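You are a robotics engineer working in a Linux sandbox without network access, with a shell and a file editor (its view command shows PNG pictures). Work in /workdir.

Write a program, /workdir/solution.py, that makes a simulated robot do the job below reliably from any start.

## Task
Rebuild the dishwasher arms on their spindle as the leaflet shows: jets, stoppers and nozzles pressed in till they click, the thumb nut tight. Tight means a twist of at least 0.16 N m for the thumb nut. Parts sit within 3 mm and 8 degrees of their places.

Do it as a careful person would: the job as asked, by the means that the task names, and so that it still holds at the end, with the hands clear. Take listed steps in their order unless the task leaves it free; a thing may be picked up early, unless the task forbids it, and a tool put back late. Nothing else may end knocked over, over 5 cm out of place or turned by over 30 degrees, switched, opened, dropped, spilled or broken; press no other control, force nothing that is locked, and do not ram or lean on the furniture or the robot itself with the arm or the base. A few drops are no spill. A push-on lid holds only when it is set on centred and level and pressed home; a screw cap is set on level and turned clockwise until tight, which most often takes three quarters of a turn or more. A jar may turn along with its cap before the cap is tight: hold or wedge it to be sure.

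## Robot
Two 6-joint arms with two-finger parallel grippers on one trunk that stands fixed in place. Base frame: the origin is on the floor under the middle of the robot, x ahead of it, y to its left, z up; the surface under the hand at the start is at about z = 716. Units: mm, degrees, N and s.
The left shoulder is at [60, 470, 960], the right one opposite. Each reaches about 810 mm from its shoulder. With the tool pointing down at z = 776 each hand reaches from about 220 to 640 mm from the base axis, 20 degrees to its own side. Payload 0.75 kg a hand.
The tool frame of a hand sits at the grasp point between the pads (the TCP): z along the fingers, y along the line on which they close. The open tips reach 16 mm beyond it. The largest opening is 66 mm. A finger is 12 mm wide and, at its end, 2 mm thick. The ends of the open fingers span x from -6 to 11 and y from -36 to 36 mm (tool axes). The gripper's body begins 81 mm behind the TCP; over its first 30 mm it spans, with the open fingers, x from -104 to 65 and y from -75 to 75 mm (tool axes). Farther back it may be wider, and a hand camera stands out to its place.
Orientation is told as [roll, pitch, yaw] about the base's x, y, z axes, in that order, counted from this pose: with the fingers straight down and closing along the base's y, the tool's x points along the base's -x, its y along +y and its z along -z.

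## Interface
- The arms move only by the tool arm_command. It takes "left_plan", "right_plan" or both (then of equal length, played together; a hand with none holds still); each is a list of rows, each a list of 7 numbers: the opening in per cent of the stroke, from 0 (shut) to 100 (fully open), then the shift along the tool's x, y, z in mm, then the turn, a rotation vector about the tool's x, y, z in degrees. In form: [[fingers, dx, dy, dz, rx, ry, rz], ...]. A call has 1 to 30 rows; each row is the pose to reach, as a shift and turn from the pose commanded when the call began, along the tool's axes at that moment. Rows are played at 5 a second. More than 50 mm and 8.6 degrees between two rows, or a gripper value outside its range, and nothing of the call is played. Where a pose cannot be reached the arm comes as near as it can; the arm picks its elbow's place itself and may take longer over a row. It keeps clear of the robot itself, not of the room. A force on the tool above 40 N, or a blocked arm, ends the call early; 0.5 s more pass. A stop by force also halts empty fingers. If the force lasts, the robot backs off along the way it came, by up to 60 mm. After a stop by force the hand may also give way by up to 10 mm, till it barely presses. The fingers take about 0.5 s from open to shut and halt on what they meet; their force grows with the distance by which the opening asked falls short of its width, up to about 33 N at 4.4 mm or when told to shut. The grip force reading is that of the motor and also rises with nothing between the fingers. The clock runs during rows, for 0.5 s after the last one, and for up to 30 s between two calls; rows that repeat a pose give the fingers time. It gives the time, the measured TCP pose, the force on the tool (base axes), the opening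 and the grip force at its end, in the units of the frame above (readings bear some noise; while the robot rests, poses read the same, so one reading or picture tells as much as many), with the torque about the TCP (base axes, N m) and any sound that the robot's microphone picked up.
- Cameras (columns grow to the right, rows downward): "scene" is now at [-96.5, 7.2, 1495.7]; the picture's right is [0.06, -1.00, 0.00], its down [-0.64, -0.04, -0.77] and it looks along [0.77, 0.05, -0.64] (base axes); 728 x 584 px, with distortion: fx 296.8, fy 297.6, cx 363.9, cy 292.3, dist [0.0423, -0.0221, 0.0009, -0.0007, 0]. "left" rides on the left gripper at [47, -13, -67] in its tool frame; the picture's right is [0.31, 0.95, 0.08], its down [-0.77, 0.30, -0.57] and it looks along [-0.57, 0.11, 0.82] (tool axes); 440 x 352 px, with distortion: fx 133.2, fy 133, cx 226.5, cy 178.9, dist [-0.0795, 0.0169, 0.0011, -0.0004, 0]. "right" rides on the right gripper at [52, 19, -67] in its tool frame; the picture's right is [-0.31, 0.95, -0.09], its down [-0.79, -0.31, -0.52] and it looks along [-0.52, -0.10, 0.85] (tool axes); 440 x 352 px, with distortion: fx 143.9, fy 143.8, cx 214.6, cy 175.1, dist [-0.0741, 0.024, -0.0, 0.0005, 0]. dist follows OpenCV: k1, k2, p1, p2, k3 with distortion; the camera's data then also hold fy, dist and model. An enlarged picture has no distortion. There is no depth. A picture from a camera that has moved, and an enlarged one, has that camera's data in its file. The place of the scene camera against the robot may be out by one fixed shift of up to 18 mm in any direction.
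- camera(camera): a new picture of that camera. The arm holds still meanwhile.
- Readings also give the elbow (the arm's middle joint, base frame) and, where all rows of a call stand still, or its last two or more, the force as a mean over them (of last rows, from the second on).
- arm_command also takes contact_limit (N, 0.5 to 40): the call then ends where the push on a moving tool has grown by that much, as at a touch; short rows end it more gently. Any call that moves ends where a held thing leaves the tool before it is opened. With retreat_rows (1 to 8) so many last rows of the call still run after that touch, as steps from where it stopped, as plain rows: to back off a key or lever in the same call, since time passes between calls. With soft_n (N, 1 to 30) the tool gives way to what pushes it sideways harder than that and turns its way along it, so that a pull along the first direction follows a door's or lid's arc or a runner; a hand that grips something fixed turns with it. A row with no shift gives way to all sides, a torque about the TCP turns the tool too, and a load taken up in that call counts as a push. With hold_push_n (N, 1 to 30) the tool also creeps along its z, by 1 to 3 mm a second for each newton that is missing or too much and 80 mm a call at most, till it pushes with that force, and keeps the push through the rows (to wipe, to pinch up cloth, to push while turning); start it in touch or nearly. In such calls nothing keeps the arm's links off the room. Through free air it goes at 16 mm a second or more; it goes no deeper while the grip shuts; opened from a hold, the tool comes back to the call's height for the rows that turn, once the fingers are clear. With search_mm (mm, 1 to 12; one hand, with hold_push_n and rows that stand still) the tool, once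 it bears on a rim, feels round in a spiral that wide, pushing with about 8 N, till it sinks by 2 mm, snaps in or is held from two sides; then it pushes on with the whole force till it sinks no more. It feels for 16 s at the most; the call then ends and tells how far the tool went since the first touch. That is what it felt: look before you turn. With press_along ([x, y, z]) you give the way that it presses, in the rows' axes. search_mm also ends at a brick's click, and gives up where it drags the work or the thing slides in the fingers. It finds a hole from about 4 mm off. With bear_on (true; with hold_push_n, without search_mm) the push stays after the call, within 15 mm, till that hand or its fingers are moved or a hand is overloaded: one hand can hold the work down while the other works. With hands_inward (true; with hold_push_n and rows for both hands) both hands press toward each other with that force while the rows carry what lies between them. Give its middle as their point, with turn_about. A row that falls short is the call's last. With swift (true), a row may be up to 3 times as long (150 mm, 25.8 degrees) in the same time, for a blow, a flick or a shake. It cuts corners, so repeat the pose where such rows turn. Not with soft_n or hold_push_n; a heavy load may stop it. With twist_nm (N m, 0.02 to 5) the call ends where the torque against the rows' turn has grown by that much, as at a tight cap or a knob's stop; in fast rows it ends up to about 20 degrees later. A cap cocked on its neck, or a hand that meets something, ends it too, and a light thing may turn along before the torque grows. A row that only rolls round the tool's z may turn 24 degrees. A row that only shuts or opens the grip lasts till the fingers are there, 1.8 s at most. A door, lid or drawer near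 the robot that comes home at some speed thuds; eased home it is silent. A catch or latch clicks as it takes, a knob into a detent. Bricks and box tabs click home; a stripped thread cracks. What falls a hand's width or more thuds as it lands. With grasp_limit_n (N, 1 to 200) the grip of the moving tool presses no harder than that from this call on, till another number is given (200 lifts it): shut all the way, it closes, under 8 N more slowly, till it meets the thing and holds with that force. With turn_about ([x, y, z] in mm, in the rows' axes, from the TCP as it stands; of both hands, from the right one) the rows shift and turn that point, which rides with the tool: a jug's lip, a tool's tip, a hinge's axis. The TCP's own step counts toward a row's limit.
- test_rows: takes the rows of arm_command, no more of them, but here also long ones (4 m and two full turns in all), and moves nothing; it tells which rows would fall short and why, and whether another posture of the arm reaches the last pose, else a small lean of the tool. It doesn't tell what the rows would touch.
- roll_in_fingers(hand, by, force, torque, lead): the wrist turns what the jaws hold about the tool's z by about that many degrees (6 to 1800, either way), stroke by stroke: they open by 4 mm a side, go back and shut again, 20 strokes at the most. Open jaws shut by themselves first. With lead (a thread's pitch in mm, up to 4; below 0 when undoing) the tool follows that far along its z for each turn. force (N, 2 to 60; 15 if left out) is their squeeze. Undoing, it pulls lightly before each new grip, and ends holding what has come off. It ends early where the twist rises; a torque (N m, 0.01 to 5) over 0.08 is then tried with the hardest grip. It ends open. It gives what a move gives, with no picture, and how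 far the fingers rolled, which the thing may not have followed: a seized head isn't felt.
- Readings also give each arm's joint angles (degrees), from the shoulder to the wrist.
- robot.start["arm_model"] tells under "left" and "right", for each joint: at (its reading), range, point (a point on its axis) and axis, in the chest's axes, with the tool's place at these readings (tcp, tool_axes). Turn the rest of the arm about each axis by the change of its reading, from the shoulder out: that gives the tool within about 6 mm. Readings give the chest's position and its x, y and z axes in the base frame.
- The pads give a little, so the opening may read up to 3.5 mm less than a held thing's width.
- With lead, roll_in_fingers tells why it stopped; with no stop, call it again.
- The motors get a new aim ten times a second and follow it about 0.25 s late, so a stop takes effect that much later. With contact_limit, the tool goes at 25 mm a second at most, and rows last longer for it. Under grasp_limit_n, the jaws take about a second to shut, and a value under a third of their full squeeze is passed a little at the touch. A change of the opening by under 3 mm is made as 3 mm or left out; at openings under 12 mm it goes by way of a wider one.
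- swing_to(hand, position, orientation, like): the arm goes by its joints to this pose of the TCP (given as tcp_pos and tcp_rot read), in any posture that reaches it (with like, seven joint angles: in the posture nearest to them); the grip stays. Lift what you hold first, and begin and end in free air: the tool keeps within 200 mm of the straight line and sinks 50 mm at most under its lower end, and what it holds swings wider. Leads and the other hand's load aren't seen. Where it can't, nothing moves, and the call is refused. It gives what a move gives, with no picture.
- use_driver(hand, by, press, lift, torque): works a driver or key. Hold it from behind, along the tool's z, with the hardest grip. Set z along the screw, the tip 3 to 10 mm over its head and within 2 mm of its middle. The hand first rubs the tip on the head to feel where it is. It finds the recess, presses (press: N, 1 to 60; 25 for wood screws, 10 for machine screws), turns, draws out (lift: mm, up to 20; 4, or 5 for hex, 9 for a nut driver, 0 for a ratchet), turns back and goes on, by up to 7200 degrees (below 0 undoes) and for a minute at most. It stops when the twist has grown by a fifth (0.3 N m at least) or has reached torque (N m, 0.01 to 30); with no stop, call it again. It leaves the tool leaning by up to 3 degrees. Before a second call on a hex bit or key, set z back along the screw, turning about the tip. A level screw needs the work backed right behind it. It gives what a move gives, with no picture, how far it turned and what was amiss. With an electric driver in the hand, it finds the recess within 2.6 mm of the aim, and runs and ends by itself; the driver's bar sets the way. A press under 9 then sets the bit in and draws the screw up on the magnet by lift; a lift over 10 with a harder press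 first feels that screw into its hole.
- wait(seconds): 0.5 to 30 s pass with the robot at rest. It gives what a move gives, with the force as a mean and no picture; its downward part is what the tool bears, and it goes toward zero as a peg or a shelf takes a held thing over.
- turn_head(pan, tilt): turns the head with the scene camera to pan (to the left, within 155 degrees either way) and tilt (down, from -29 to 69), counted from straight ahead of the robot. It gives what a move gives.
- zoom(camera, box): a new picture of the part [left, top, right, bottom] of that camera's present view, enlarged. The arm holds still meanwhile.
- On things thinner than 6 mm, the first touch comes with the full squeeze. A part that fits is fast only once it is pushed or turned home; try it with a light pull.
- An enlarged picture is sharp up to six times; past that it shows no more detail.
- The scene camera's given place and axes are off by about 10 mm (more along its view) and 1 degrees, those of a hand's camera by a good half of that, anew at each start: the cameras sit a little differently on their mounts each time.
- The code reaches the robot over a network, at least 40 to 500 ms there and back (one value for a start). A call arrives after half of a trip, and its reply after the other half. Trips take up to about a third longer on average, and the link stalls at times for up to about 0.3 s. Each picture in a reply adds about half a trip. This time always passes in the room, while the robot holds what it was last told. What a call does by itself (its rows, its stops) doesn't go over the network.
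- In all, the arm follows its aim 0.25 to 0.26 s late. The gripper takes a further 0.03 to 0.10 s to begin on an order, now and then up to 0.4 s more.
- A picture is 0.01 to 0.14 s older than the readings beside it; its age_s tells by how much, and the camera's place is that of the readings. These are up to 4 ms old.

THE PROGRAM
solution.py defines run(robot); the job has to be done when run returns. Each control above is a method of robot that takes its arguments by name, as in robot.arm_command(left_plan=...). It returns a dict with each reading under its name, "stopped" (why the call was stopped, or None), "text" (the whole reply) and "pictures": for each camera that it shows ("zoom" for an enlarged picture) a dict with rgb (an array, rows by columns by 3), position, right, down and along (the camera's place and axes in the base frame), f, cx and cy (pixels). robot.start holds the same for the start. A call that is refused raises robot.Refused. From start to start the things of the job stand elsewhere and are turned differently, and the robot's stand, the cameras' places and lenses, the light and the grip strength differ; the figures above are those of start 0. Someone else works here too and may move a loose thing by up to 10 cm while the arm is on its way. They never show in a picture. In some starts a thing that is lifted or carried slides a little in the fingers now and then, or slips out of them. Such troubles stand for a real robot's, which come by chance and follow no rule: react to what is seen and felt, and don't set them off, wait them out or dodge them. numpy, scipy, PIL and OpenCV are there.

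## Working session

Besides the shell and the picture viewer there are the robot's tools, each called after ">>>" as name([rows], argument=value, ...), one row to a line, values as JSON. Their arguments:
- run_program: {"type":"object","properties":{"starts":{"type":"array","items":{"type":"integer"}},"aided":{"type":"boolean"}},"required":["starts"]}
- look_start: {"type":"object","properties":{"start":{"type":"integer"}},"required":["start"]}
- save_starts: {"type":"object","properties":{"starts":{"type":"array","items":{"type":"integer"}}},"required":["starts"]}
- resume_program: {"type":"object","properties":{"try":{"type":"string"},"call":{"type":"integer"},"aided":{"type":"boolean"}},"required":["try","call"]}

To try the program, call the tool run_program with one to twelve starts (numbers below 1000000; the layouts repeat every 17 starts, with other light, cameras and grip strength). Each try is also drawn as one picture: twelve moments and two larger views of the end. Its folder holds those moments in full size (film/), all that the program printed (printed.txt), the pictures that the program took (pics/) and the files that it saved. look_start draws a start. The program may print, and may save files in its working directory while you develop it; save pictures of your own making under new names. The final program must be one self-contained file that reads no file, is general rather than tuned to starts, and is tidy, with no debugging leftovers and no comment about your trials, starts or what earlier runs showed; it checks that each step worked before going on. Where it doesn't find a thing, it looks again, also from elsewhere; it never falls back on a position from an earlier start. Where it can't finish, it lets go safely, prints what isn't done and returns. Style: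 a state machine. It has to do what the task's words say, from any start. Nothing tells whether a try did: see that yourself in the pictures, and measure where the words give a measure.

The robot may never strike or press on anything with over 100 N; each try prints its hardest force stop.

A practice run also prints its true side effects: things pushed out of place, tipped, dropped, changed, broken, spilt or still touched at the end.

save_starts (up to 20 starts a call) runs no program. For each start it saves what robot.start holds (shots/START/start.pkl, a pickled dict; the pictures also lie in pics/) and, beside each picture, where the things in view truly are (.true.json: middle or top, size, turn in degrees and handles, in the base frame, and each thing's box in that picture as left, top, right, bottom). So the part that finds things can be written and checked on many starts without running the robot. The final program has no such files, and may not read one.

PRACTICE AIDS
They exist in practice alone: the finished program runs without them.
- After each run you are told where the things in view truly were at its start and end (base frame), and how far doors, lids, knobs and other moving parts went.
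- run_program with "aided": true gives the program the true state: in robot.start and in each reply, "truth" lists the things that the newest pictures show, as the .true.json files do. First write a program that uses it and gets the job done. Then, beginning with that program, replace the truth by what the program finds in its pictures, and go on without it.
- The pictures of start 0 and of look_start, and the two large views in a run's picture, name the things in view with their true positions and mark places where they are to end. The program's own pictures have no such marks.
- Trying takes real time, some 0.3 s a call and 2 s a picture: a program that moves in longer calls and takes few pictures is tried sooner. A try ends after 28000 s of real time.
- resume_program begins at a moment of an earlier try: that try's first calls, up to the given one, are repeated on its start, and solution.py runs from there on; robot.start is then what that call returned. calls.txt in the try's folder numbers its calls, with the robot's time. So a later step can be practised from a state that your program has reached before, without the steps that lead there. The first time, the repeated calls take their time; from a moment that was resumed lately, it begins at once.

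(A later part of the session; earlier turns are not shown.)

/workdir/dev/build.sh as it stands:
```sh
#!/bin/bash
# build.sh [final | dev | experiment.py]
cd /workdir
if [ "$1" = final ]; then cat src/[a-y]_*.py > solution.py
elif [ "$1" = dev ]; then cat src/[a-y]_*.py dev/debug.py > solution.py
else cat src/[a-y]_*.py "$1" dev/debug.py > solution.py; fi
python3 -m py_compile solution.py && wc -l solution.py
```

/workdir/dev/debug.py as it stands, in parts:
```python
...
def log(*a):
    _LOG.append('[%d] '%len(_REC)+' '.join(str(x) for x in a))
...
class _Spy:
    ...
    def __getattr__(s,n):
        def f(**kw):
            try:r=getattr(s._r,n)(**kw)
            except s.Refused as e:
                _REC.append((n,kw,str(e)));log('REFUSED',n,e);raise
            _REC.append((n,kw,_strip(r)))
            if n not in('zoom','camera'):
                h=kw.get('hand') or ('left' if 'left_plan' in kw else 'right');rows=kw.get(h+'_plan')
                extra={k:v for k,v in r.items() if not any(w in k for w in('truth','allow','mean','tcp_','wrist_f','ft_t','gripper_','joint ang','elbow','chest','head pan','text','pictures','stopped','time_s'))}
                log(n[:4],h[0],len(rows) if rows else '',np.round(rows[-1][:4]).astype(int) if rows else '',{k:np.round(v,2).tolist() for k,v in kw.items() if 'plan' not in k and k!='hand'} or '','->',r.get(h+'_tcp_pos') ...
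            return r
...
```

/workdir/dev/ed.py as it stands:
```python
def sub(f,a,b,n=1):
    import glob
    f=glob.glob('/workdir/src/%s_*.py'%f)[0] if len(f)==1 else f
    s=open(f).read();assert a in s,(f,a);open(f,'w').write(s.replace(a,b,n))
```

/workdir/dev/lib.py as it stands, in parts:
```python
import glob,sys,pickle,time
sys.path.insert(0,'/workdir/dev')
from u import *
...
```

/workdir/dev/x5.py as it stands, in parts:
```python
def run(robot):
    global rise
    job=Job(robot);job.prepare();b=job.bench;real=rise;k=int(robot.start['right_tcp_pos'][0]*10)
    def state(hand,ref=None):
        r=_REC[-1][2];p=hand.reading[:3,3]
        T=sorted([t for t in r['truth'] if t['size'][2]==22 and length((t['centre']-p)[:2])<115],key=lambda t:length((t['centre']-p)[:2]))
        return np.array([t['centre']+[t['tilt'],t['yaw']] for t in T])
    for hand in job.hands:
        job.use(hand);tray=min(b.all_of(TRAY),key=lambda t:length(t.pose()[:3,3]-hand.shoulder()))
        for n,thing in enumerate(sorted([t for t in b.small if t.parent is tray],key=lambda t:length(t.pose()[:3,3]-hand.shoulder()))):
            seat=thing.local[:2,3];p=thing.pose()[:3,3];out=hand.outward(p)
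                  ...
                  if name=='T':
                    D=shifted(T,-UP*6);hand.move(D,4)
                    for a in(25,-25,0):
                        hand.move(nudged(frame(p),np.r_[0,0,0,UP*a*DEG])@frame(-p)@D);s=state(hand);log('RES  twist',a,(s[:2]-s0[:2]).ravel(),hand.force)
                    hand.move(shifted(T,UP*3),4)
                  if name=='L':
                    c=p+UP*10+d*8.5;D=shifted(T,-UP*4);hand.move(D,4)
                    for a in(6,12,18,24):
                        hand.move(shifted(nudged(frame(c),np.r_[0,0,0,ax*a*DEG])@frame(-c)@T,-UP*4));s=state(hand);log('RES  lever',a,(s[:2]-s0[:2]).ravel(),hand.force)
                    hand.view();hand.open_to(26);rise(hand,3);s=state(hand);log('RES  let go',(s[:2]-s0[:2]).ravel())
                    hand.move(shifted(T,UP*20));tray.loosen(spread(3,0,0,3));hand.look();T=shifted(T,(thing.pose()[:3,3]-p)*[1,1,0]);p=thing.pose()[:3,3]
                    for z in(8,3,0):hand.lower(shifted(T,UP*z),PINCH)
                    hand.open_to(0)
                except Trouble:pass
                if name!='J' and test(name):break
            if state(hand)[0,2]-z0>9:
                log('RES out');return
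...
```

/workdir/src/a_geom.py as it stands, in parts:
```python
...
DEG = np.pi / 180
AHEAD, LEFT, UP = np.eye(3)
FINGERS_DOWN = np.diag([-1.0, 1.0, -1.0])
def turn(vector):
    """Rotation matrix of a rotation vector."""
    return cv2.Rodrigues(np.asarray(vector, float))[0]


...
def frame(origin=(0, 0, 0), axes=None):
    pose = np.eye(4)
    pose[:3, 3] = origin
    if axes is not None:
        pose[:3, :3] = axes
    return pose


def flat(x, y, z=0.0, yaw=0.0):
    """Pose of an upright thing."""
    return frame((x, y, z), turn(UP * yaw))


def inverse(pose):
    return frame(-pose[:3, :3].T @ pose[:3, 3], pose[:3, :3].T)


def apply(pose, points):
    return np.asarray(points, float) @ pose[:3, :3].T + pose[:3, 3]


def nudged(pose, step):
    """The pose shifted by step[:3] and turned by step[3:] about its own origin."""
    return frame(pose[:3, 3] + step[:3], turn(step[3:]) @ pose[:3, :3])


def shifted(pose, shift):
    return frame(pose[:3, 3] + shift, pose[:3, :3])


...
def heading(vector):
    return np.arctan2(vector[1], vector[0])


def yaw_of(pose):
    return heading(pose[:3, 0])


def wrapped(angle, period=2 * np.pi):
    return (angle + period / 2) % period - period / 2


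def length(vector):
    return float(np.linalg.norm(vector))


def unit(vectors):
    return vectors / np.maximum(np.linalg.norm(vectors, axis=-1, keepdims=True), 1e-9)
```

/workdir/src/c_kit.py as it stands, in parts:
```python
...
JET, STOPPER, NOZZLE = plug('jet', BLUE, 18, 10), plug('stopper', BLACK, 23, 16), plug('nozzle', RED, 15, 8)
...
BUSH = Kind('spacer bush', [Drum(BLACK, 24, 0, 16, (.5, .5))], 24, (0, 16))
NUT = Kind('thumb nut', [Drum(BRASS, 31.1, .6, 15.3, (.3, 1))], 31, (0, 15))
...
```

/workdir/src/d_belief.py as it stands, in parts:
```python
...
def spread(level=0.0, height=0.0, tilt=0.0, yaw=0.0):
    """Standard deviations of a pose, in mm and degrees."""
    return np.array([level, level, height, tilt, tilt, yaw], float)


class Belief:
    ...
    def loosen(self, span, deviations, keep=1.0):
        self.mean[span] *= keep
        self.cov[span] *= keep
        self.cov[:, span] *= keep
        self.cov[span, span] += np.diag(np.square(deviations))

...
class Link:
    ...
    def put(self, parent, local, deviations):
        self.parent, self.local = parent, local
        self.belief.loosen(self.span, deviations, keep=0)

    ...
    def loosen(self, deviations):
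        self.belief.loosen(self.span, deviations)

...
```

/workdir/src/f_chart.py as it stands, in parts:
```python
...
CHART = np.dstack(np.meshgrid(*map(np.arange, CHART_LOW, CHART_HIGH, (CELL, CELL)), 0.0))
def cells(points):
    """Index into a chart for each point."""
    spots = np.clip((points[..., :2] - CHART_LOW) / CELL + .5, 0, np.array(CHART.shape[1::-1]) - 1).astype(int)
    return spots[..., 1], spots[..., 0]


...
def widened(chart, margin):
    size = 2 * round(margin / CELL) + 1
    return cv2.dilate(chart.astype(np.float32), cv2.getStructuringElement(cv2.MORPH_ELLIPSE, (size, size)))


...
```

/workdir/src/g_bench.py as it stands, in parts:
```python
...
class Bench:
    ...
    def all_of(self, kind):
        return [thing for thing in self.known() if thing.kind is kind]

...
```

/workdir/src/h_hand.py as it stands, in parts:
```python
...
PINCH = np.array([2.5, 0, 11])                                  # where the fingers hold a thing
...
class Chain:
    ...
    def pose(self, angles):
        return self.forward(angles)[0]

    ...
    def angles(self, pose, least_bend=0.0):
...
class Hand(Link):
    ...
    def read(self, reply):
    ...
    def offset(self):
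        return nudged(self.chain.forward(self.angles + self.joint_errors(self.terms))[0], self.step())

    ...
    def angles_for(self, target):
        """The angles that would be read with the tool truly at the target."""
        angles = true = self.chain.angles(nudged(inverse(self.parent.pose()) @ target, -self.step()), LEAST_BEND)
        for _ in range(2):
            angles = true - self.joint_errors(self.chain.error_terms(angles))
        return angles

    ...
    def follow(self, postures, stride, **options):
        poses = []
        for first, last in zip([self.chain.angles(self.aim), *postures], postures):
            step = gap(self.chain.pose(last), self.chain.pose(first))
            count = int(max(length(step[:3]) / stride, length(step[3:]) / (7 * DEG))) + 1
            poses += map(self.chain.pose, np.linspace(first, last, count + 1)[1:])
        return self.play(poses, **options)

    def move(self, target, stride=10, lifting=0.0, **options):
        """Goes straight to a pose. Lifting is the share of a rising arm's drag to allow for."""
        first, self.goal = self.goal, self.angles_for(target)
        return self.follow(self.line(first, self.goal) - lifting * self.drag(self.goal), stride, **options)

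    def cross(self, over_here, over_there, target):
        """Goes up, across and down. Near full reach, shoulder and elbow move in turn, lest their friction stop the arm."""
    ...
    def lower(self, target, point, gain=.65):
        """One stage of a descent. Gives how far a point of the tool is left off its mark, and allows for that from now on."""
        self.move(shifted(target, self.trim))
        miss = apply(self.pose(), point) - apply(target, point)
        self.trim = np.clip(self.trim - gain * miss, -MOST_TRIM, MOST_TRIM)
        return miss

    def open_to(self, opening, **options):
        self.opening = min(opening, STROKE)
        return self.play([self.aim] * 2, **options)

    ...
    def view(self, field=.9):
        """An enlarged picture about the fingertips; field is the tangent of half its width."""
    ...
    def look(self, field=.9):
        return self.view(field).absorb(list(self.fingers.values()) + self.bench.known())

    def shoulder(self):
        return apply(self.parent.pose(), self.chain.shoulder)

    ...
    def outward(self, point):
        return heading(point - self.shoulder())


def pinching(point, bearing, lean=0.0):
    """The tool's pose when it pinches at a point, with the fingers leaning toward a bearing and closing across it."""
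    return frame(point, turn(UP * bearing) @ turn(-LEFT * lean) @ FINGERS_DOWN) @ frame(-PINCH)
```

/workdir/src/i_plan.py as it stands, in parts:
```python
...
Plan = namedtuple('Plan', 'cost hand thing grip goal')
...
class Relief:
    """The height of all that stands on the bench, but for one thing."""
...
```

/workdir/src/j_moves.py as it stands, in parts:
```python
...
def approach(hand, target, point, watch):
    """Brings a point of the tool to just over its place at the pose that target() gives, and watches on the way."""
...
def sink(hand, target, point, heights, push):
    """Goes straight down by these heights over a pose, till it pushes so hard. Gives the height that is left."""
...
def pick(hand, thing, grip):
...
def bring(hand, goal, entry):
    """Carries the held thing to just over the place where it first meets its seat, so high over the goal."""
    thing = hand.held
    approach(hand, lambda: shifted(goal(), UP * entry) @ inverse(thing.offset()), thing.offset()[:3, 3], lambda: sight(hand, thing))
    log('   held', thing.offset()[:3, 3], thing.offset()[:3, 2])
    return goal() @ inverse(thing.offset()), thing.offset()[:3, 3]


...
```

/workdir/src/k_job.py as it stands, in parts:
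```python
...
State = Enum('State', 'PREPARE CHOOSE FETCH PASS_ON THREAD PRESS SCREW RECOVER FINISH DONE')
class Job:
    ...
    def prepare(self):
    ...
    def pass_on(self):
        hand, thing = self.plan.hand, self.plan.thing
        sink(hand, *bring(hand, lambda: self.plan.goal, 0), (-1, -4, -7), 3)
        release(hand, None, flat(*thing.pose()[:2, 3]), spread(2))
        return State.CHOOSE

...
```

```bash
cd /workdir; cat > dev/x6.py <<'E'


def run(robot):
    global rise
    job=Job(robot);job.hands=job.hands[::-1];job.prepare();b=job.bench;real=rise;k=int(robot.start['right_tcp_pos'][0]*10)
    def state(hand):
        r=_REC[-1][2];p=apply(hand.reading,UP*20)
        T=sorted([t for t in r['truth'] if t['size'][2]==22 and length((t['centre']-p)[:2])<115],key=lambda t:length((t['centre']-p)[:2]))
        return np.array([t['centre']+[t['tilt'],t['yaw']] for t in T])
    hand=job.hands[1];tray=b.all_of(STOPPER)[0].parent
    for n,thing in enumerate([t for t in b.all_of(JET) if t.parent is tray]):
        k+=1;off,ang,down=[(3,25,5),(4.5,25,5),(1,30,5),(3,25,9)][k%4]
        seat=thing.local[:2,3];p=thing.pose()[:3,3];out=hand.outward(p)
        rel=Relief(b,thing);free=widened(rel.heights,32)==0
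        spots=[q for q in CHART[::8,::8].reshape(-1,3) if q[0]>265 and free[cells(q)] and 300<length((q-hand.shoulder())[:2])<520 and abs(q[1]+110)<420 and length(q-tray.pose()[:3,3])>185]
        job.plan=Plan(0,hand,thing,None,frame(min(spots,key=lambda q:length(q-tray.pose()[:3,3])),thing.pose()[:3,:3]))
        to=unit((tray.pose()[:3,3]-p)*[1,1,0])
        bearing=out+np.clip(wrapped(heading(to)-out,np.pi),-60*DEG,60*DEG);d=turn(UP*bearing)[:,0];sg=np.sign(d@to);d*=sg
        rise=lambda h,z:None;ot=hand.open_to;hand.open_to=lambda o:ot(o,grasp_limit_n=6);pick(hand,thing,pinching(p+UP*16.3+d*off,bearing));rise=real;del hand.open_to
        s0=state(hand);z0=s0[0,2];T=hand.pose();ax=np.cross(UP,d);c=apply(T,PINCH+UP*5.5)+d*5.5
        log('RES new',seat,'off,ang,down',off,ang,down,'side',sg,'rel',round(wrapped(heading(d)-out)/DEG),thing.offset()[:3,3])
        at=lambda a,z:shifted(nudged(frame(c),np.r_[0,0,0,ax*a*DEG])@frame(-c)@T,UP*z)
        for stroke in range(7):
            hand.open_to(23,grasp_limit_n=200);hand.move(at(0,-down),4);s1=state(hand);hand.open_to(0);w=hand.width
            hand.move(at(ang/2,-down));s2=state(hand);hand.move(at(ang,-down));s=state(hand)
            log('RES  lever',stroke,'z',s1[0,2]-z0,s2[0,2]-z0,'now',s[0]-s0[0],'others',s[1:,2].max()-z0,len(s),'F',hand.force.round(),'w',w,hand.width,'lean',round(np.arccos(-hand.pose()[2,2])/DEG))
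            if stroke%3==0:hand.view()
            if s[0,2]-z0>=10:break
        rise(hand,8);s=state(hand);log('RES end',s[:,2]-z0)
        if s[1:,2].max()-z0>2.5:
            hand.move(at(ang,0),4);hand.open_to(29);hand.held=None;thing.put(tray,frame(np.r_[seat,6]),spread(1,5,1));rise(hand,30);tray.loosen(spread(3,0,0,3));hand.look();continue
        tray.loosen(spread(3,0,0,3));thing.loosen(spread(5,6,20));rise(hand,20);hand.look();log('RES held',thing.offset()[:3,3],thing.offset()[:3,2])
        try:job.pass_on()
        except Trouble:return
E
python3 - <<'E'
import sys;sys.path.insert(0,'/workdir/dev')
from ed import sub
sub('/workdir/dev/debug.py',"np.round(v,2).tolist() for","np.round(np.array(v,float),2).tolist() for")
E
dev/build.sh dev/x6.py
```

```text
1403 solution.py
```

>>> run_program(starts=[3,15], aided=true)

```text
start 3: the program ran to its end; ended at 171 s after 105 calls; force stops 1, the hardest at 49 N; side effects: the hand isn't clear of arm nozzle3; picture: runs/021_start3/film.png
truly, at the start (base frame, mm): thrust washer middle [454.0, 146.0, 721.0], turned -95.0 degrees; wash arm middle [485.0, -97.0, 731.0], turned -98.0 degrees; spacer bush middle [498.0, 132.0, 726.0], turned -100.0 degrees; rinse arm middle [564.0, -71.0, 728.0], turned -87.0 degrees; wash jet middle [391.0, -395.0, 736.0], turned 18.0 degrees; wash jet middle [329.0, -387.0, 735.0], turned -37.0 degrees; wash jet middle [365.0, -360.0, 735.0], turned 51.0 degrees; wash jet middle [253.0, 200.0, 735.0], turned -162.0 degrees; wash jet middle [343.0, 201.0, 735.0], turned -170.0 degrees; wash jet middle [344.0, 157.0, 735.0], turned 165.0 degrees; clean-out stopper middle [401.0, -333.0, 735.0], turned -142.0 degrees; clean-out stopper middle [427.0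, -369.0, 735.0], turned -79.0 degrees; rinse nozzle middle [299.0, 156.0, 735.0], turned -39.0 degrees; rinse nozzle middle [298.0, 200.0, 735.0], turned -145.0 degrees; rinse nozzle middle [355.0, -422.0, 735.0], turned -76.0 degrees; rinse nozzle middle [254.0, 156.0, 735.0], turned 106.0 degrees
truly, at the end (base frame, mm): thrust washer middle [454.0, 146.0, 721.0], turned -95.0 degrees; wash arm middle [485.0, -97.0, 731.0], turned -98.0 degrees; spacer bush middle [498.0, 132.0, 726.0], turned -100.0 degrees; rinse arm middle [564.0, -71.0, 728.0], turned -87.0 degrees; wash jet middle [404.0, -401.0, 735.0], turned 21.0 degrees; wash jet middle [342.0, -392.0, 736.0], turned -38.0 degrees; wash jet middle [378.0, -365.0, 737.0], turned 52.0 degrees; wash jet middle [253.0, 200.0, 735.0], turned -162.0 degrees; wash jet middle [343.0, 201.0, 735.0], turned -170.0 degrees; wash jet middle [344.0, 157.0, 735.0], turned 165.0 degrees; clean-out stopper middle [413.0, -338.0, 735.0], turned -112.0 degrees; clean-out stopper middle [441.0, -374.0, 735.0], turned -69.0 degrees; rinse nozzle middle [299.0, 156.0, 735.0], turned -39.0 degrees; rinse nozzle middle [298.0, 200.0, 735.0], turned -145.0 degrees; rinse nozzle middle [368.0, -428.0, 735.0], turned -70.0 degrees; rinse nozzle middle [254.0, 156.0, 735.0], turned 106.0 degrees
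lay
    raise Trouble(f'the {self.name} arm {reply["stopped"]}')
<run_path>.Trouble: the right arm stopped in row 6 (right hand): the force on the tool passed its limit at 49 N (the readings are from after the stop); the commanded pose is now the measured one

start 15: the program ran to its end; ended at 303 s after 254 calls; force stops 0; side effects: the hand isn't clear of arm jet5; picture: runs/021_start15/film.png
truly, at the start (base frame, mm): thrust washer middle [519.0, 42.0, 722.0], turned -114.0 degrees; wash arm middle [545.0, -168.0, 732.0], turned -106.0 degrees; spacer bush middle [510.0, -422.0, 727.0], turned -126.0 degrees; rinse arm middle [617.0, -176.0, 729.0], turned -100.0 degrees; wash jet middle [402.0, 160.0, 736.0], turned 60.0 degrees; wash jet middle [397.0, -405.0, 736.0], turned -38.0 degrees; wash jet middle [435.0, 129.0, 736.0], turned 96.0 degrees; wash jet middle [346.0, -369.0, 736.0], turned -159.0 degrees; wash jet middle [353.0, -413.0, 736.0], turned -128.0 degrees; wash jet middle [390.0, -362.0, 736.0], turned 84.0 degrees; clean-out stopper middle [434.0, -355.0, 736.0], turned 27.0 degrees; clean-out stopper middle [441.0, -398.0, 736.0], turned -160.0 degrees; rinse nozzle middle [404.0, 97.0, 736.0], turned -114.0 degrees; rinse nozzle middle [467.0, 97.0, 736.0], turned -33.0 degrees; rinse nozzle middle [437.0, 66.0, 736.0], turned -24.0 degrees; rinse nozzle middle [372.0, 128.0, 736.0], turned -158.0 degrees
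truly, at the end (base frame, mm): thrust washer middle [519.0, 42.0, 722.0], turned -114.0 degrees; wash arm middle [545.0, -168.0, 732.0], turned -106.0 degrees; spacer bush middle [510.0, -422.0, 727.0], turned -126.0 degrees; rinse arm middle [617.0, -176.0, 729.0], turned -100.0 degrees; wash jet middle [402.0, 160.0, 736.0], turned 60.0 degrees; wash jet middle [412.0, -403.0, 741.0], turned -34.0 degrees; wash jet middle [435.0, 129.0, 736.0], turned 96.0 degrees; wash jet middle [359.0, -368.0, 738.0], turned -154.0 degrees; wash jet middle [368.0, -411.0, 739.0], turned -124.0 degrees; wash jet middle [482.0, -290.0, 728.0], turned 40.0 degrees; clean-out stopper middle [415.0, -245.0, 731.0], turned 11.0 degrees; clean-out stopper middle [457.0, -395.0, 736.0], turned -118.0 degrees; rinse nozzle middle [404.0, 97.0, 736.0], turned -114.0 degrees; rinse nozzle middle [467.0, 97.0, 736.0], turned -33.0 degrees; rinse nozzle middle [437.0, 66.0, 736.0], turned -24.0 degrees; rinse nozzle middle [372.0, 128.0, 736.0], turned -158.0 degrees
```

```bash
cd /workdir; for d in runs/021*; do echo $d; grep "RES\|TROUBLE\|Error\|heard" $d/log.txt | sed 's/  */ /g;s/\. / /g;s/\[ /[/g;s/\.0 / /g' | cut -c1-130; done
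```

```text
runs/021_start15
[40] RES new [0 -22.] off,ang,down 4.5 25 5 side -1 rel -120 [-3.9 -0.24 26.37]
[45] RES lever 0 z 0 1 now [3 1 1 1 2.] others 0 6 F [1 1 15.] w 16.2 15.8 lean 24
[51] RES lever 1 z 1 1 now [3 1 2 1 2.] others 0 6 F [-0 -0 15.] w 16.2 15.8 lean 24
[56] RES lever 2 z 2 2 now [3 0 3 2 4.] others 0 6 F [1 2 16.] w 16.2 16.2 lean 24
[61] RES lever 3 z 3 3 now [3 -1 4 4 5.] others 0 6 F [1 -1 16.] w 16.2 16.3 lean 24
[67] RES lever 4 z 4 4 now [2 -1 5 6 4.] others 0 6 F [1 -0 13.] w 16.2 16.3 lean 24
[72] RES lever 5 z 5 5 now [2 -2 6 9 5.] others 0 6 F [1 1 15.] w 16.3 16.3 lean 24
[77] RES lever 6 z 6 6 now [1 -4 7 16 6.] others 0 6 F [1 0 16.] w 16.3 16.3 lean 24
[79] RES end [15 6 6 8 7 5.]
[97] RES new [45 -22.] off,ang,down 1 30 5 side 1 rel -27 [2.63 -0.12 26.12]
[102] RES lever 0 z 0 1 now [1 0 1 3 2.] others 8 6 F [-10 -3 16.] w 16.3 16.3 lean 30
[108] RES lever 1 z 1 1 now [2 1 1 3 2.] others 8 6 F [-10 -1 15.] w 16.3 16.3 lean 30
[113] RES lever 2 z 1 2 now [3 0 2 3 3.] others 8 6 F [-11 -2 14.] w 16.2 16.3 lean 29
[118] RES lever 3 z 2 2 now [4 1 2 3 3.] others 8 6 F [-10 -1 15.] w 16.3 16.3 lean 30
[124] RES lever 4 z 2 2 now [5 1 2 3 3.] others 8 6 F [-10 -1 16.] w 16.3 16.2 lean 29
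[129] RES lever 5 z 2 2 now [6 1 2 2 3.] others 8 6 F [-10 -0 14.] w 16.3 16.2 lean 30
[134] RES lever 6 z 2 2 now [8 1 2 2 3.] others 8 6 F [-11 0 15.] w 16.3 16.2 lean 30
[136] RES end [9 7 14 6 5 7.]
[154] RES new [0 22.] off,ang,down 3 25 9 side -1 rel 120 [-0.2 0.09 26.27]
[159] RES lever 0 z 0 1 now [6 1 1 2 -3.] others 8 6 F [-3 -1 24.] w 16.3 16.3 lean 25
[165] RES lever 1 z 1 1 now [6 1 2 3 -3.] others 8 6 F [-0 -1 22.] w 16.5 16.3 lean 25
[170] RES lever 2 z 2 2 now [6 2 2 3 -3.] others 8 6 F [0 0 22.] w 16.5 16.3 lean 25
[175] RES lever 3 z 2 2 now [5 2 3 4 -2.] others 8 6 F [-0 -1 21.] w 16.5 16.5 lean 25
[181] RES lever 4 z 3 3 now [5 2 3 4 -1.] others 8 6 F [-1 -1 22.] w 16.5 16.5 lean 25
[186] RES lever 5 z 3 4 now [5 2 4 5 0.] others 8 6 F [1 0 21.] w 16.5 16.5 lean 25
[191] RES lever 6 z 4 4 now [5 3 5 6 1.] others 8 6 F [-1 -0 23.] w 16.5 16.5 lean 25
[193] RES end [11 6 8 14 5 -1.]
[211] RES new [45 22.] off,ang,down 3 25 5 side 1 rel 33 [4.83 -0 26.12]
[216] RES lever 0 z 0 1 now [2 0 1 3 -2.] others 5 4 F [-14 -4 17.] w 16.3 16.3 lean 25
[222] RES lever 1 z 1 1 now [3 0 1 3 -2.] others 5 4 F [-10 -5 18.] w 16.3 16.3 lean 25
[227] RES lever 2 z 1 2 now [4 1 2 3 -2.] others 5 4 F [-9 -3 14.] w 16.3 16.3 lean 24
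[232] RES lever 3 z 2 2 now [4 1 2 4 -3.] others 5 4 F [-10 -3 17.] w 16.3 16.3 lean 24
[238] RES lever 4 z 2 3 now [5 2 3 4 -3.] others 5 4 F [-8 -4 14.] w 16.3 16.3 lean 24
[243] RES lever 5 z 3 3 now [5 2 3 4 -3.] others 5 4 F [-11 -4 15.] w 16.3 16.3 lean 25
[248] RES lever 6 z 3 3 now [6 3 3 4 -3.] others 5 4 F [-9 -4 15.] w 16.3 16.3 lean 24
[250] RES end [11 9 11 5.]
runs/021_start3
[40] RES new [0 -22.] off,ang,down 1 30 5 side 1 rel -60 [3.38 0.08 27.05]
[45] RES lever 0 z 0 1 now [1 0 1 2 0.] others 0 6 F [-10 -0 17.] w 16.6 16.6 lean 30
[51] RES lever 1 z 1 1 now [3 0 2 2 0.] others 0 6 F [-8 0 15.] w 16.6 16.6 lean 29
[56] RES lever 2 z 2 2 now [3 0 2 2 0.] others 0 6 F [-9 1 16.] w 16.6 16.6 lean 29
[61] RES lever 3 z 2 2 now [4 0 2 2 -1.] others 0 6 F [-9 1 14.] w 16.6 16.6 lean 29
[67] RES lever 4 z 2 3 now [5 0 3 2 -2.] others 0 6 F [-10 3 17.] w 16.6 16.6 lean 30
[72] RES lever 5 z 3 3 now [6 -1 3 2 -1.] others 0 6 F [-9 4 14.] w 16.6 16.6 lean 30
[77] RES lever 6 z 3 3 now [8 -3 2 1 -1.] others 0 6 F [-11 4 15.] w 16.6 16.1 lean 30
[79] RES end [9 7 9 6 6 6.]
[97] RES new [45 -22.] off,ang,down 3 25 9 side 1 rel -5 [6.12 -0.24 26.44]
[102] RES lever 0 z 0 1 now [3 2 1 2 1.] others 2 6 F [-11 -0 26.] w 16.3 16.3 lean 23
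[105] TROUBLE the right arm stopped in row 6 (right hand): the force on the tool passed its limit at 49 N (the readings are from a
```

```bash
cd /workdir; cat > dev/tr.py <<'E'
import pickle,sys
run,a,b=sys.argv[1],int(sys.argv[2]),int(sys.argv[3]);cond=sys.argv[4] if len(sys.argv)>4 else "h==22 and y<-100"
st,rec=pickle.load(open('/workdir/runs/%s/rec.pkl'%run,'rb'));last=None
for i in range(a-1,min(b,len(rec))):
    n,k,r=rec[i]
    if isinstance(r,str):continue
    s=[(t['name'].split()[-1][:1],*map(int,t['centre']),t['tilt'])+((int(t['yaw']),) if t['size'][2]!=22 else ()) for t in r.get('truth',[]) if eval(cond,dict(h=t['size'][2],x=t['centre'][0],y=t['centre'][1],z=t['centre'][2],name=t['name']))]
    if s!=last:print(i+1,n[:3],r.get('heard',''),str(s).replace("'",'').replace(',','')[1:-1])
    last=s
E
python3 dev/tr.py 021_start15 191 216; dev/lg 021_start15 193 197 see;  dev/lg 021_start3 102 105 see; python3 dev/tr.py 021_start3 102 105; python3 dev/tr.py 020_start0 149 151 'h==22 and y>0'; dev/lg 020_start0 149 151
```

```text
191 arm  (j 417 -399 741 6) (j 359 -376 738 0) (j 376 -417 736 0) (j 448 -360 744 90) (s 437 -325 730 2) (s 460 -382 736 0)
192 zoo  (j 417 -399 741 6) (j 359 -376 738 0) (j 376 -417 736 0) (j 448 -360 744 90) (s 437 -325 731 2) (s 460 -382 736 0)
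193 arm  (j 416 -399 747 6) (j 359 -375 741 4) (j 375 -416 742 4) (j 447 -360 750 86) (s 438 -326 735 7) (s 459 -383 744 4)
194 arm  (j 413 -400 742 4) (j 356 -375 738 1) (j 371 -416 737 1) (j 481 -290 728 90) (s 436 -326 731 5) (s 455 -384 737 1)
195 arm  (j 412 -405 741 1) (j 357 -376 738 0) (j 369 -418 736 0) (j 482 -290 728 90) (s 415 -245 731 90) (s 456 -393 736 0)
196 arm  (j 411 -405 741 0) (j 355 -376 738 0) (j 368 -418 736 0) (j 482 -290 728 90) (s 415 -245 731 90) (s 454 -393 736 0)
210 arm  (j 412 -405 741 0) (j 356 -376 738 0) (j 368 -418 736 0) (j 482 -290 728 90) (s 415 -245 731 90) (s 455 -393 736 0)
213 arm  (j 412 -405 741 0) (j 356 -376 738 0) (j 369 -418 736 0) (j 482 -290 728 90) (s 415 -245 731 90) (s 455 -393 736 0)
214 arm  (j 412 -406 741 0) (j 357 -376 738 0) (j 369 -418 736 1) (j 482 -290 728 90) (s 415 -245 731 90) (s 456 -393 736 0)
215 arm  (j 412 -406 741 0) (j 357 -376 738 0) (j 369 -418 737 2) (j 482 -290 728 90) (s 415 -245 731 90) (s 456 -393 736 0)
216 arm  (j 413 -406 741 0) (j 357 -376 738 0) (j 370 -418 737 3) (j 482 -290 728 90) (s 415 -245 731 90) (s 456 -393 736 0)
[193] r 3 [0 -19 16 -26] -> [410.6 -396.7 759.8] F [-2 -2 -12] w 16.5 
[193] RES end [11. 6. 8. 14. 5. -1.]
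[194] r 8 [0 15 -17 16] -> [407.5 -397.8 754.2] F [2 1 4] w 16.5 
[195] r 2 [44 0 0 0] -> [406.7 -397.7 752.8] F [3 1 6] w 29.4 
[196] r 4 [44 -21 12 -39] -> [409.2 -396.7 784.3] F [6 2 -11] w 29.4 
[102] r 2 [0 -3 0 -1] -> [354.8 -389.1 750.5] F [-11 0 26] w 16.3 
[102] RES lever 0 z 0.0 1.0 now [3. 2. 1. 2. 1.] others 2.0 6 F [-11. -0. 26.] w 16.3 16.3 lean 23
[104] r 2 [35 0 0 0] {'grasp_limit_n': 200.0} -> [354.8 -389.0 750.9] F [3 0 1] w 23.2 
[105] r 6 [35 6 -1 3] -> [349.3 -391.6 751.4] F [-11 -2 5] w 23.2 stopped in row 6 (right hand): the force on the tool passed its limit at 49 N (the readings are from aft
[105] TROUBLE the right arm stopped in row 6 (right hand): the force on the tool passed its limit at 49 N (the readings are from after the stop); the commanded pose is no
[105] Traceback (most recent call last):
102 arm  (j 403 -401 735 0) (j 341 -392 736 2) (j 377 -365 737 0) (s 413 -338 735 0) (s 440 -374 735 0) (n 367 -428 735 0)
104 arm  (j 404 -401 735 0) (j 341 -392 736 0) (j 377 -365 737 0) (s 413 -338 735 0) (s 440 -374 735 0) (n 368 -428 735 0)
105 arm  (j 404 -401 735 0) (j 342 -392 736 0) (j 378 -365 737 0) (s 413 -338 735 0) (s 441 -374 735 0) (n 368 -428 735 0)
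149 arm  (j 430 198 733 0) (j 457 141 733 0) (j 472 182 733 0) (s 373 171 740 0) (s 387 214 733 0) (n 415 156 733 0)
150 arm  (j 431 197 733 0) (j 459 140 733 0) (j 474 182 733 0) (s 374 171 735 0) (s 388 212 733 0) (n 417 155 733 0)
151 arm  (j 428 198 733 0) (j 454 141 733 0) (j 470 182 733 0) (s 383 415 727 90) (s 523 218 728 85) (n 412 158 733 0)
[149] l 8 [0 -8 -5 -30] -> [380.7 173.6 756.8] F [-1 1 -10] w 21.4 
[149] RES plain stopper [-45. -22.] free [7. 0. 0. 0. 0. 0.]
[150] l 8 [0 9 8 27] -> [381.2 173.5 751.1] F [3 -3 6] w 21.4 
[151] l 2 [52 0 0 0] -> [381.0 173.6 750.9] F [1 -3 5] w 33.4 
```

```bash
cd /workdir; python3 dev/tr.py 021_start15 135 190 | awk '{print}' | sed -n '1,12p'; dev/lg 021_start15 150 156 'see\|stage'
```

```text
135 zoo  (j 412 -402 736 0) (j 355 -375 738 2) (j 370 -417 736 0) (j 414 -378 744 90) (s 440 -345 736 0) (s 454 -387 736 0)
136 arm  (j 414 -401 742 2) (j 357 -375 745 1) (j 372 -416 743 2) (j 419 -377 750 90) (s 442 -345 741 2) (s 456 -386 743 6)
137 arm  (j 412 -402 736 0) (j 355 -377 739 1) (j 370 -418 737 0) (j 434 -373 744 90) (s 439 -346 736 0) (s 455 -387 736 0)
138 arm  (j 412 -402 736 0) (j 355 -377 738 0) (j 370 -418 736 0) (j 434 -373 744 90) (s 439 -346 736 0) (s 455 -387 736 0)
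153 arm  (j 412 -402 736 0) (j 354 -377 738 0) (j 370 -418 736 0) (j 434 -372 744 90) (s 439 -345 736 0) (s 455 -386 736 0)
155 arm  (j 414 -401 736 0) (j 357 -375 738 0) (j 372 -417 736 0) (j 435 -371 744 90) (s 440 -344 736 0) (s 456 -385 736 0)
156 arm  (j 415 -401 736 0) (j 357 -375 738 0) (j 373 -416 736 0) (j 435 -371 744 90) (s 441 -344 736 0) (s 457 -385 736 0)
157 arm  (j 414 -401 736 1) (j 357 -375 738 0) (j 372 -416 736 0) (j 435 -372 744 90) (s 443 -344 736 0) (s 457 -386 736 0)
158 arm  (j 416 -401 737 2) (j 359 -375 738 0) (j 374 -416 736 0) (j 437 -372 744 90) (s 445 -345 736 0) (s 459 -387 736 0)
159 arm  (j 418 -401 737 2) (j 361 -375 738 0) (j 376 -416 736 0) (j 438 -372 744 90) (s 447 -344 736 0) (s 460 -387 736 0)
161 arm  (j 416 -403 737 0) (j 359 -377 738 0) (j 374 -418 736 0) (j 437 -371 744 90) (s 443 -347 736 0) (s 459 -387 736 0)
163 arm  (j 418 -401 737 0) (j 361 -375 738 0) (j 376 -416 736 0) (j 437 -370 744 90) (s 446 -344 736 0) (s 461 -386 736 0)
[150] r 1 [44 0 -1 6] -> [412.4 -403.2 761.6] F [3 1 7] w 29.1 
[152] r 1 [44 0 0 9] -> [412.0 -403.5 752.4] F [3 0 6] w 29.1 
[152] final [-0.5 -0.35 -0.33]
[153] r 2 [0 0 0 0] {'grasp_limit_n': 6.0} -> [412.7 -403.5 751.6] F [-1 0 5] w 17.1 
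[154] held [-0.2 0.09 26.27] [0.01 -0. -1.]
[154] RES new [0. 22.] off,ang,down 3 25 9 side -1.0 rel 120 [-0.2 0.09 26.27]
[155] r 2 [35 0 0 0] {'grasp_limit_n': 200.0} -> [412.7 -403.6 751.7] F [0 1 6] w 23.0 
[156] r 3 [35 0 -1 10] -> [413.5 -403.6 751.3] F [-8 -1 27] w 23.2 
```

```bash
cd /workdir; cat > dev/x7.py <<'E'


def run(robot):
    job=Job(robot);job.hands=job.hands[::-1];job.prepare();b=job.bench
    def state(hand):
        r=_REC[-1][2];p=apply(hand.reading,UP*20)
        T=sorted([t for t in r['truth'] if t['size'][2]==22 and length((t['centre']-p)[:2])<115],key=lambda t:length((t['centre']-p)[:2]))
        return np.array([t['centre']+[t['tilt'],t['yaw']] for t in T])
    hand=job.hands[1];tray=b.all_of(STOPPER)[0].parent;jets=[t for t in b.all_of(JET) if t.parent is tray]
    V=[(1,12.5,5,35,200,0),(-1,12.5,5,35,200,0),(1,11,0,20,200,12),(1,14,5,35,200,0),(1,12,0,25,10,0),(1,12,15,40,200,0),(-1,14,0,30,200,0),(1,11,0,25,200,0),(-1,11,0,20,10,12),(1,13,0,15,200,0)]
    k={3:0,15:3,13:7}[min({3:(378,-378),15:(394,-384),13:(361,-352)}.items(),key=lambda kv:length(np.mean([t['centre'][:2] for t in robot.start['truth'] if t['size'][2]==22 and t['centre'][1]<-100],0)-kv[1]))[0]]
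    for n,thing in enumerate(jets):
      side,L,a0,a1,force,tw=V[k+n]   # side: sign of the finger edge (tool x) that is toward the jet
      seat=thing.local[:2,3];p=thing.pose()[:3,3];out=hand.outward(p)
      d=unit((tray.pose()[:3,3]-p)*[1,1,0]);bearing=heading(d*side)
      bearing=out+np.clip(wrapped(bearing-out),-150*DEG,150*DEG);d=turn(UP*bearing)[:,0]*side
      corner=np.array([2.5-5.5*side,0,16.5]);ax=np.cross(UP,d)
      def at(a,z,t=0):
          q=np.r_[p[:2],16];R=turn(UP*t*DEG)
          return frame(q+R@d*L+UP*z,R@turn(ax*a*DEG)@turn(UP*bearing)@FINGERS_DOWN)@frame(-corner)
      try:
        hand.opening=27;tray.loosen(spread(3,0,0,2));approach(hand,lambda:at(a0,12),corner,hand.look)
        s0=state(hand);z0=s0[0,2];log('RES new',seat,V[k+n],'rel',round(wrapped(heading(d)-out)/DEG))
        for stroke in range(4):
            for z in(4,0,-3):
                p=thing.pose()[:3,3];hand.lower(at(a0,z),corner,np.array([.5,.5,.3*(z>0)]))
            hand.open_to(0,grasp_limit_n=6);hand.open_to(0,grasp_limit_n=force);w=hand.width
            tray.loosen(spread(1.5,0,0,1));hand.look();x=apply(inverse(hand.pose())@thing.pose(),UP*12)[0]
            A=np.linspace(a0,a1,7)[1:]
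            hand.follow([hand.angles_for(shifted(at(a,-3,tw*(-1)**i*(i<5)),hand.trim)) for i,a in enumerate(A)],10);hand.goal=hand.chain.angles(hand.aim);s=state(hand)
            log('RES  lever',stroke,'L',round(abs(x-corner[0]),1),'now',s[0]-s0[0],'others',s[1:,2].max()-z0,len(s),'F',hand.force.round(),'w',w,hand.width)
            if s[0,2]-z0>=6:break
            hand.open_to(27);hand.move(at(a0,9),lifting=1);tray.loosen(spread(2,0,0,2));thing.loosen(spread(0,1.5));hand.look();p=thing.pose()[:3,3]
        if s[0,2]-z0>=6:
            rise(hand,8);s=state(hand);log('RES end',s[:,2]-z0);hand.move(at(a1,3),4);hand.open_to(27)
      except Trouble:hand.open_to(27)
      rise(hand,30)
E
dev/build.sh dev/x7.py
```

```text
1406 solution.py
```

>>> run_program(starts=[3,15,13], aided=true)

```text
start 3: the program ran to its end; ended at 178 s after 103 calls; force stops 1, the hardest at 46 N; side effects: none; picture: runs/022_start3/film.png
truly, at the start (base frame, mm): thrust washer middle [454.0, 146.0, 721.0], turned -95.0 degrees; wash arm middle [485.0, -97.0, 731.0], turned -98.0 degrees; spacer bush middle [498.0, 132.0, 726.0], turned -100.0 degrees; rinse arm middle [564.0, -71.0, 728.0], turned -87.0 degrees; wash jet middle [391.0, -395.0, 736.0], turned 18.0 degrees; wash jet middle [329.0, -387.0, 735.0], turned -37.0 degrees; wash jet middle [365.0, -360.0, 735.0], turned 51.0 degrees; wash jet middle [253.0, 200.0, 735.0], turned -162.0 degrees; wash jet middle [343.0, 201.0, 735.0], turned -170.0 degrees; wash jet middle [344.0, 157.0, 735.0], turned 165.0 degrees; clean-out stopper middle [401.0, -333.0, 735.0], turned -142.0 degrees; clean-out stopper middle [427.0, -369.0, 735.0], turned -79.0 degrees; rinse nozzle middle [299.0, 156.0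, 735.0], turned -39.0 degrees; rinse nozzle middle [298.0, 200.0, 735.0], turned -145.0 degrees; rinse nozzle middle [355.0, -422.0, 735.0], turned -76.0 degrees; rinse nozzle middle [254.0, 156.0, 735.0], turned 106.0 degrees
truly, at the end (base frame, mm): thrust washer middle [454.0, 146.0, 721.0], turned -95.0 degrees; wash arm middle [485.0, -97.0, 731.0], turned -98.0 degrees; spacer bush middle [498.0, 132.0, 726.0], turned -100.0 degrees; rinse arm middle [564.0, -71.0, 728.0], turned -87.0 degrees; wash jet middle [382.0, -398.0, 735.0], turned 31.0 degrees; wash jet middle [319.0, -400.0, 737.0], turned -28.0 degrees; wash jet middle [350.0, -367.0, 736.0], turned 62.0 degrees; wash jet middle [253.0, 200.0, 735.0], turned -162.0 degrees; wash jet middle [343.0, 201.0, 735.0], turned -170.0 degrees; wash jet middle [344.0, 157.0, 735.0], turned 165.0 degrees; clean-out stopper middle [382.0, -334.0, 737.0], turned 152.0 degrees; clean-out stopper middle [413.0, -365.0, 735.0], turned -55.0 degrees; rinse nozzle middle [299.0, 156.0, 735.0], turned -39.0 degrees; rinse nozzle middle [298.0, 200.0, 735.0], turned -145.0 degrees; rinse nozzle middle [354.0, -415.0, 742.0], turned 38.0 degrees; rinse nozzle middle [254.0, 156.0, 735.0], turned 106.0 degrees

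start 15: the program ran to its end; ended at 216 s after 167 calls; force stops 1, the hardest at 40 N; side effects: none; picture: runs/022_start15/film.png
truly, at the start (base frame, mm): thrust washer middle [519.0, 42.0, 722.0], turned -114.0 degrees; wash arm middle [545.0, -168.0, 732.0], turned -106.0 degrees; spacer bush middle [510.0, -422.0, 727.0], turned -126.0 degrees; rinse arm middle [617.0, -176.0, 729.0], turned -100.0 degrees; wash jet middle [402.0, 160.0, 736.0], turned 60.0 degrees; wash jet middle [397.0, -405.0, 736.0], turned -38.0 degrees; wash jet middle [435.0, 129.0, 736.0], turned 96.0 degrees; wash jet middle [346.0, -369.0, 736.0], turned -159.0 degrees; wash jet middle [353.0, -413.0, 736.0], turned -128.0 degrees; wash jet middle [390.0, -362.0, 736.0], turned 84.0 degrees; clean-out stopper middle [434.0, -355.0, 736.0], turned 27.0 degrees; clean-out stopper middle [441.0, -398.0, 736.0], turned -160.0 degrees; rinse nozzle middle [404.0, 97.0, 736.0], turned -114.0 degrees; rinse nozzle middle [467.0, 97.0, 736.0], turned -33.0 degrees; rinse nozzle middle [437.0, 66.0, 736.0], turned -24.0 degrees; rinse nozzle middle [372.0, 128.0, 736.0], turned -158.0 degrees
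truly, at the end (base frame, mm): thrust washer middle [519.0, 42.0, 722.0], turned -114.0 degrees; wash arm middle [566.0, -167.0, 732.0], turned -93.0 degrees; spacer bush middle [509.0, -426.0, 727.0], turned -124.0 degrees; rinse arm middle [617.0, -176.0, 729.0], turned -100.0 degrees; wash jet middle [402.0, 160.0, 736.0], turned 60.0 degrees; wash jet middle [461.0, -396.0, 736.0], turned -43.0 degrees; wash jet middle [435.0, 129.0, 736.0], turned 96.0 degrees; wash jet middle [414.0, -353.0, 736.0], turned -163.0 degrees; wash jet middle [416.0, -397.0, 736.0], turned -133.0 degrees; wash jet middle [459.0, -352.0, 736.0], turned 77.0 degrees; clean-out stopper middle [504.0, -350.0, 736.0], turned -42.0 degrees; clean-out stopper middle [506.0, -395.0, 736.0], turned 178.0 degrees; rinse nozzle middle [404.0, 97.0, 736.0], turned -114.0 degrees; rinse nozzle middle [467.0, 97.0, 736.0], turned -33.0 degrees; rinse nozzle middle [437.0, 66.0, 736.0], turned -24.0 degrees; rinse nozzle middle [372.0, 128.0, 736.0], turned -158.0 degrees

start 13: the program ran to its end; ended at 257 s after 148 calls; force stops 0; side effects: none; picture: runs/022_start13/film.png
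truly, at the start (base frame, mm): thrust washer middle [635.0, 89.0, 730.0], turned -109.0 degrees; wash arm middle [555.0, -173.0, 740.0], turned -84.0 degrees; spacer bush middle [496.0, -478.0, 735.0], turned -111.0 degrees; rinse arm middle [626.0, -174.0, 737.0], turned -80.0 degrees; wash jet middle [463.0, 78.0, 744.0], turned -47.0 degrees; wash jet middle [367.0, -330.0, 745.0], turned -148.0 degrees; wash jet middle [407.0, 107.0, 744.0], turned 89.0 degrees; wash jet middle [420.0, 65.0, 744.0], turned 163.0 degrees; wash jet middle [311.0, -360.0, 744.0], turned 149.0 degrees; wash jet middle [324.0, -318.0, 744.0], turned 90.0 degrees; clean-out stopper middle [410.0, -343.0, 744.0], turned 57.0 degrees; clean-out stopper middle [398.0, -385.0, 744.0], turned -157.0 degrees; rinse nozzle middle [355.0, -373.0, 744.0], turned -84.0 degrees; rinse nozzle middle [450.0, 120.0, 744.0], turned 122.0 degrees; rinse nozzle middle [364.0, 94.0, 744.0], turned 169.0 degrees; rinse nozzle middle [377.0, 52.0, 744.0], turned -87.0 degrees
truly, at the end (base frame, mm): thrust washer middle [635.0, 89.0, 730.0], turned -109.0 degrees; wash arm middle [555.0, -173.0, 740.0], turned -84.0 degrees; spacer bush middle [496.0, -478.0, 735.0], turned -111.0 degrees; rinse arm middle [626.0, -174.0, 737.0], turned -80.0 degrees; wash jet middle [463.0, 78.0, 744.0], turned -47.0 degrees; wash jet middle [383.0, -311.0, 745.0], turned -146.0 degrees; wash jet middle [407.0, 107.0, 744.0], turned 89.0 degrees; wash jet middle [420.0, 65.0, 744.0], turned 163.0 degrees; wash jet middle [331.0, -346.0, 746.0], turned 154.0 degrees; wash jet middle [339.0, -303.0, 747.0], turned 94.0 degrees; clean-out stopper middle [427.0, -320.0, 744.0], turned 67.0 degrees; clean-out stopper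 middle [420.0, -363.0, 744.0], turned -114.0 degrees; rinse nozzle middle [375.0, -355.0, 744.0], turned -81.0 degrees; rinse nozzle middle [450.0, 120.0, 744.0], turned 122.0 degrees; rinse nozzle middle [364.0, 94.0, 744.0], turned 169.0 degrees; rinse nozzle middle [377.0, 52.0, 744.0], turned -87.0 degrees
```

```bash
cd /workdir; for d in runs/022*; do echo $d; grep "RES\|TROUBLE\|Error\|heard" $d/log.txt | sed 's/  */ /g;s/\. / /g;s/\[ /[/g;s/\.0 / /g;s/RES //' | cut -c1-130; done
```

```text
runs/022_start13
[37] new [-45 22.] (1, 11, 0, 25, 200, 0) rel -73
[44] lever 0 L 11.3 now [0 0 1 1 0.] others 1 6 F [-10 -2 14.] w 16.3 16.1
[54] lever 1 L 10.2 now [1 -2 2 2 -1.] others 1 6 F [-12 -2 14.] w 16.3 16.3
[64] lever 2 L 12.1 now [3 -3 2 1 -2.] others 1 6 F [-8 -2 10.] w 16.1 16.1
[74] lever 3 L 11 now [3 -4 3 2 -2.] others 1 6 F [-9 -1 11.] w 16 16.1
[89] new [0 22.] (-1, 11, 0, 20, 10, 12) rel -133
[96] TROUBLE the right arm stopped in row 20 (right hand): the held thing left the tool; the commanded pose is now the measured on
[109] new [-45 -22.] (1, 13, 0, 15, 200, 0) rel -16
[116] lever 0 L 9.5 now [8 2 1 2 1.] others 3 6 F [-11 -5 15.] w 16.5 16.3
[126] lever 1 L 12.7 now [13 8 1 0 -1.] others 3 6 F [-12 -5 12.] w 16 15.4
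[136] lever 2 L 14.6 now [16 15 2 1 -2.] others 3 6 F [-10 -3 10.] w 14.8 14.4
[146] TROUBLE the right arm stopped in row 6 (right hand): the held thing left the tool; the commanded pose is now the measured on
runs/022_start15
[37] new [0 -22.] (1, 14, 5, 35, 200, 0) rel -99
[44] TROUBLE the right arm stopped in row 6 (right hand): the held thing left the tool; the commanded pose is now the measured one
[57] new [45 -22.] (1, 12, 0, 25, 10, 0) rel -36
[59] TROUBLE the right arm stopped in row 1 (right hand): the force on the tool passed its limit at 40 N (the readings are from af
[72] new [0 22.] (1, 12, 15, 40, 200, 0) rel 88
[79] lever 0 L 8.5 now [14 8 0 1 0.] others 0 6 F [-2 -7 25.] w 0.5 0.2
[89] lever 1 L 9 now [14 10 0 0 0.] others 0 6 F [-5 -4 16.] w 0 0.0
[99] lever 2 L 12.5 now [3 6 0 0 -99.] others 0 6 F [-10 -2 18.] w 0 0.0
[109] lever 3 L 11.6 now [2 0 0 0 -101.] others 0 6 F [-2 -1 24.] w 0 0.0
[126] new [45 22.] (-1, 14, 0, 30, 200, 0) rel 30
[133] lever 0 L 12.5 now [0 0 0 0 0.] others 0 4 F [-11 -5 5.] w 0 0.0
[143] lever 1 L 14 now [1 1 0 0 0.] others 0 4 F [-11 -5 5.] w 0 0.0
[153] lever 2 L 12.1 now [1 1 0 0 0.] others 0 4 F [-12 -5 5.] w 0.2 0.2
[163] lever 3 L 13 now [1 1 0 0 0.] others 0 4 F [-12 -5 6.] w 0 0.0
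runs/022_start3
[37] new [0 -22.] (1, 12.5, 5, 35, 200, 0) rel -75
[44] TROUBLE the right arm stopped in row 6 (right hand): the held thing left the tool; the commanded pose is now the measured one
[59] new [45 -22.] (-1, 12.5, 5, 35, 200, 0) rel -30
[66] lever 0 L 12.1 now [1 1 1 1 1.] others 7 6 F [-8 -1 19.] w 16.1 15.4
[76] lever 1 L 11.9 now [4 -3 1 1 2.] others 7 6 F [-8 -1 20.] w 16.1 15.4
[86] TROUBLE the right arm stopped in row 6 (right hand): the held thing left the tool; the commanded pose is now the measured one
[99] new [0 22.] (1, 11, 0, 20, 200, 12) rel 119
[101] TROUBLE the right arm stopped in row 1 (right hand): the force on the tool passed its limit at 46 N (the readings are from a
```

```bash
cd /workdir; cat > dev/x8.py <<'E'

def _screw(self):
    hand, thing, seat = self.plan.hand, self.plan.thing, self.seat
    local = flat(*seat.place, yaw_of(inverse(seat.holder.pose()) @ self.plan.goal))
    sink(hand, *bring(hand, lambda: seat.holder.pose() @ local, 10), np.arange(9, -8, -2), 7)
    for _ in range(3):
        r=hand.read(hand.robot.roll_in_fingers(hand=hand.name,by=720,force=15,torque=.3,lead=1));log('RES',r['text'][:400].replace('\n',' '))
        if r['stopped']:break
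    hand.aim,hand.goal,hand.held,hand.opening=hand.reading,hand.angles,None,45
    rise(hand,40);self.fitted[seat]=thing
    return State.CHOOSE
Job.screw=_screw
_choose=Job.choose
def _ch(self):
    s=_choose(self)
    if s is State.FETCH and self.seat and self.seat.kind is NUT:
        p=apply(self.plan.grip,PINCH);self.plan=self.plan._replace(grip=pinching(p,heading(-self.plan.grip[:3,0]))@frame((2.5,0,0)))
    return s
Job.choose=_ch
def run(robot):
    job=Job(robot);job.state=job.prepare();b=job.bench
    n=Counter(t.kind for t in b.small if t.parent and t.pose()[1,3]<-200)
    job.seats=[s for s in job.seats if s.holder is b.spindle or [q for q in job.seats if q.kind is s.kind][::-1].index(s)<n[s.kind]]
    c=[t['centre'] for r in _REC for t in r[2].get('truth',[]) if t['name']=='thumb nut']
    log('RES nuts',[t.pose()[:2,3] for t in b.all_of(NUT)],c[:1])
    bush=b.all_of(BUSH)[0].pose()[1,3]
    job.run()
E
dev/build.sh dev/x8.py
```

```text
1396 solution.py
```

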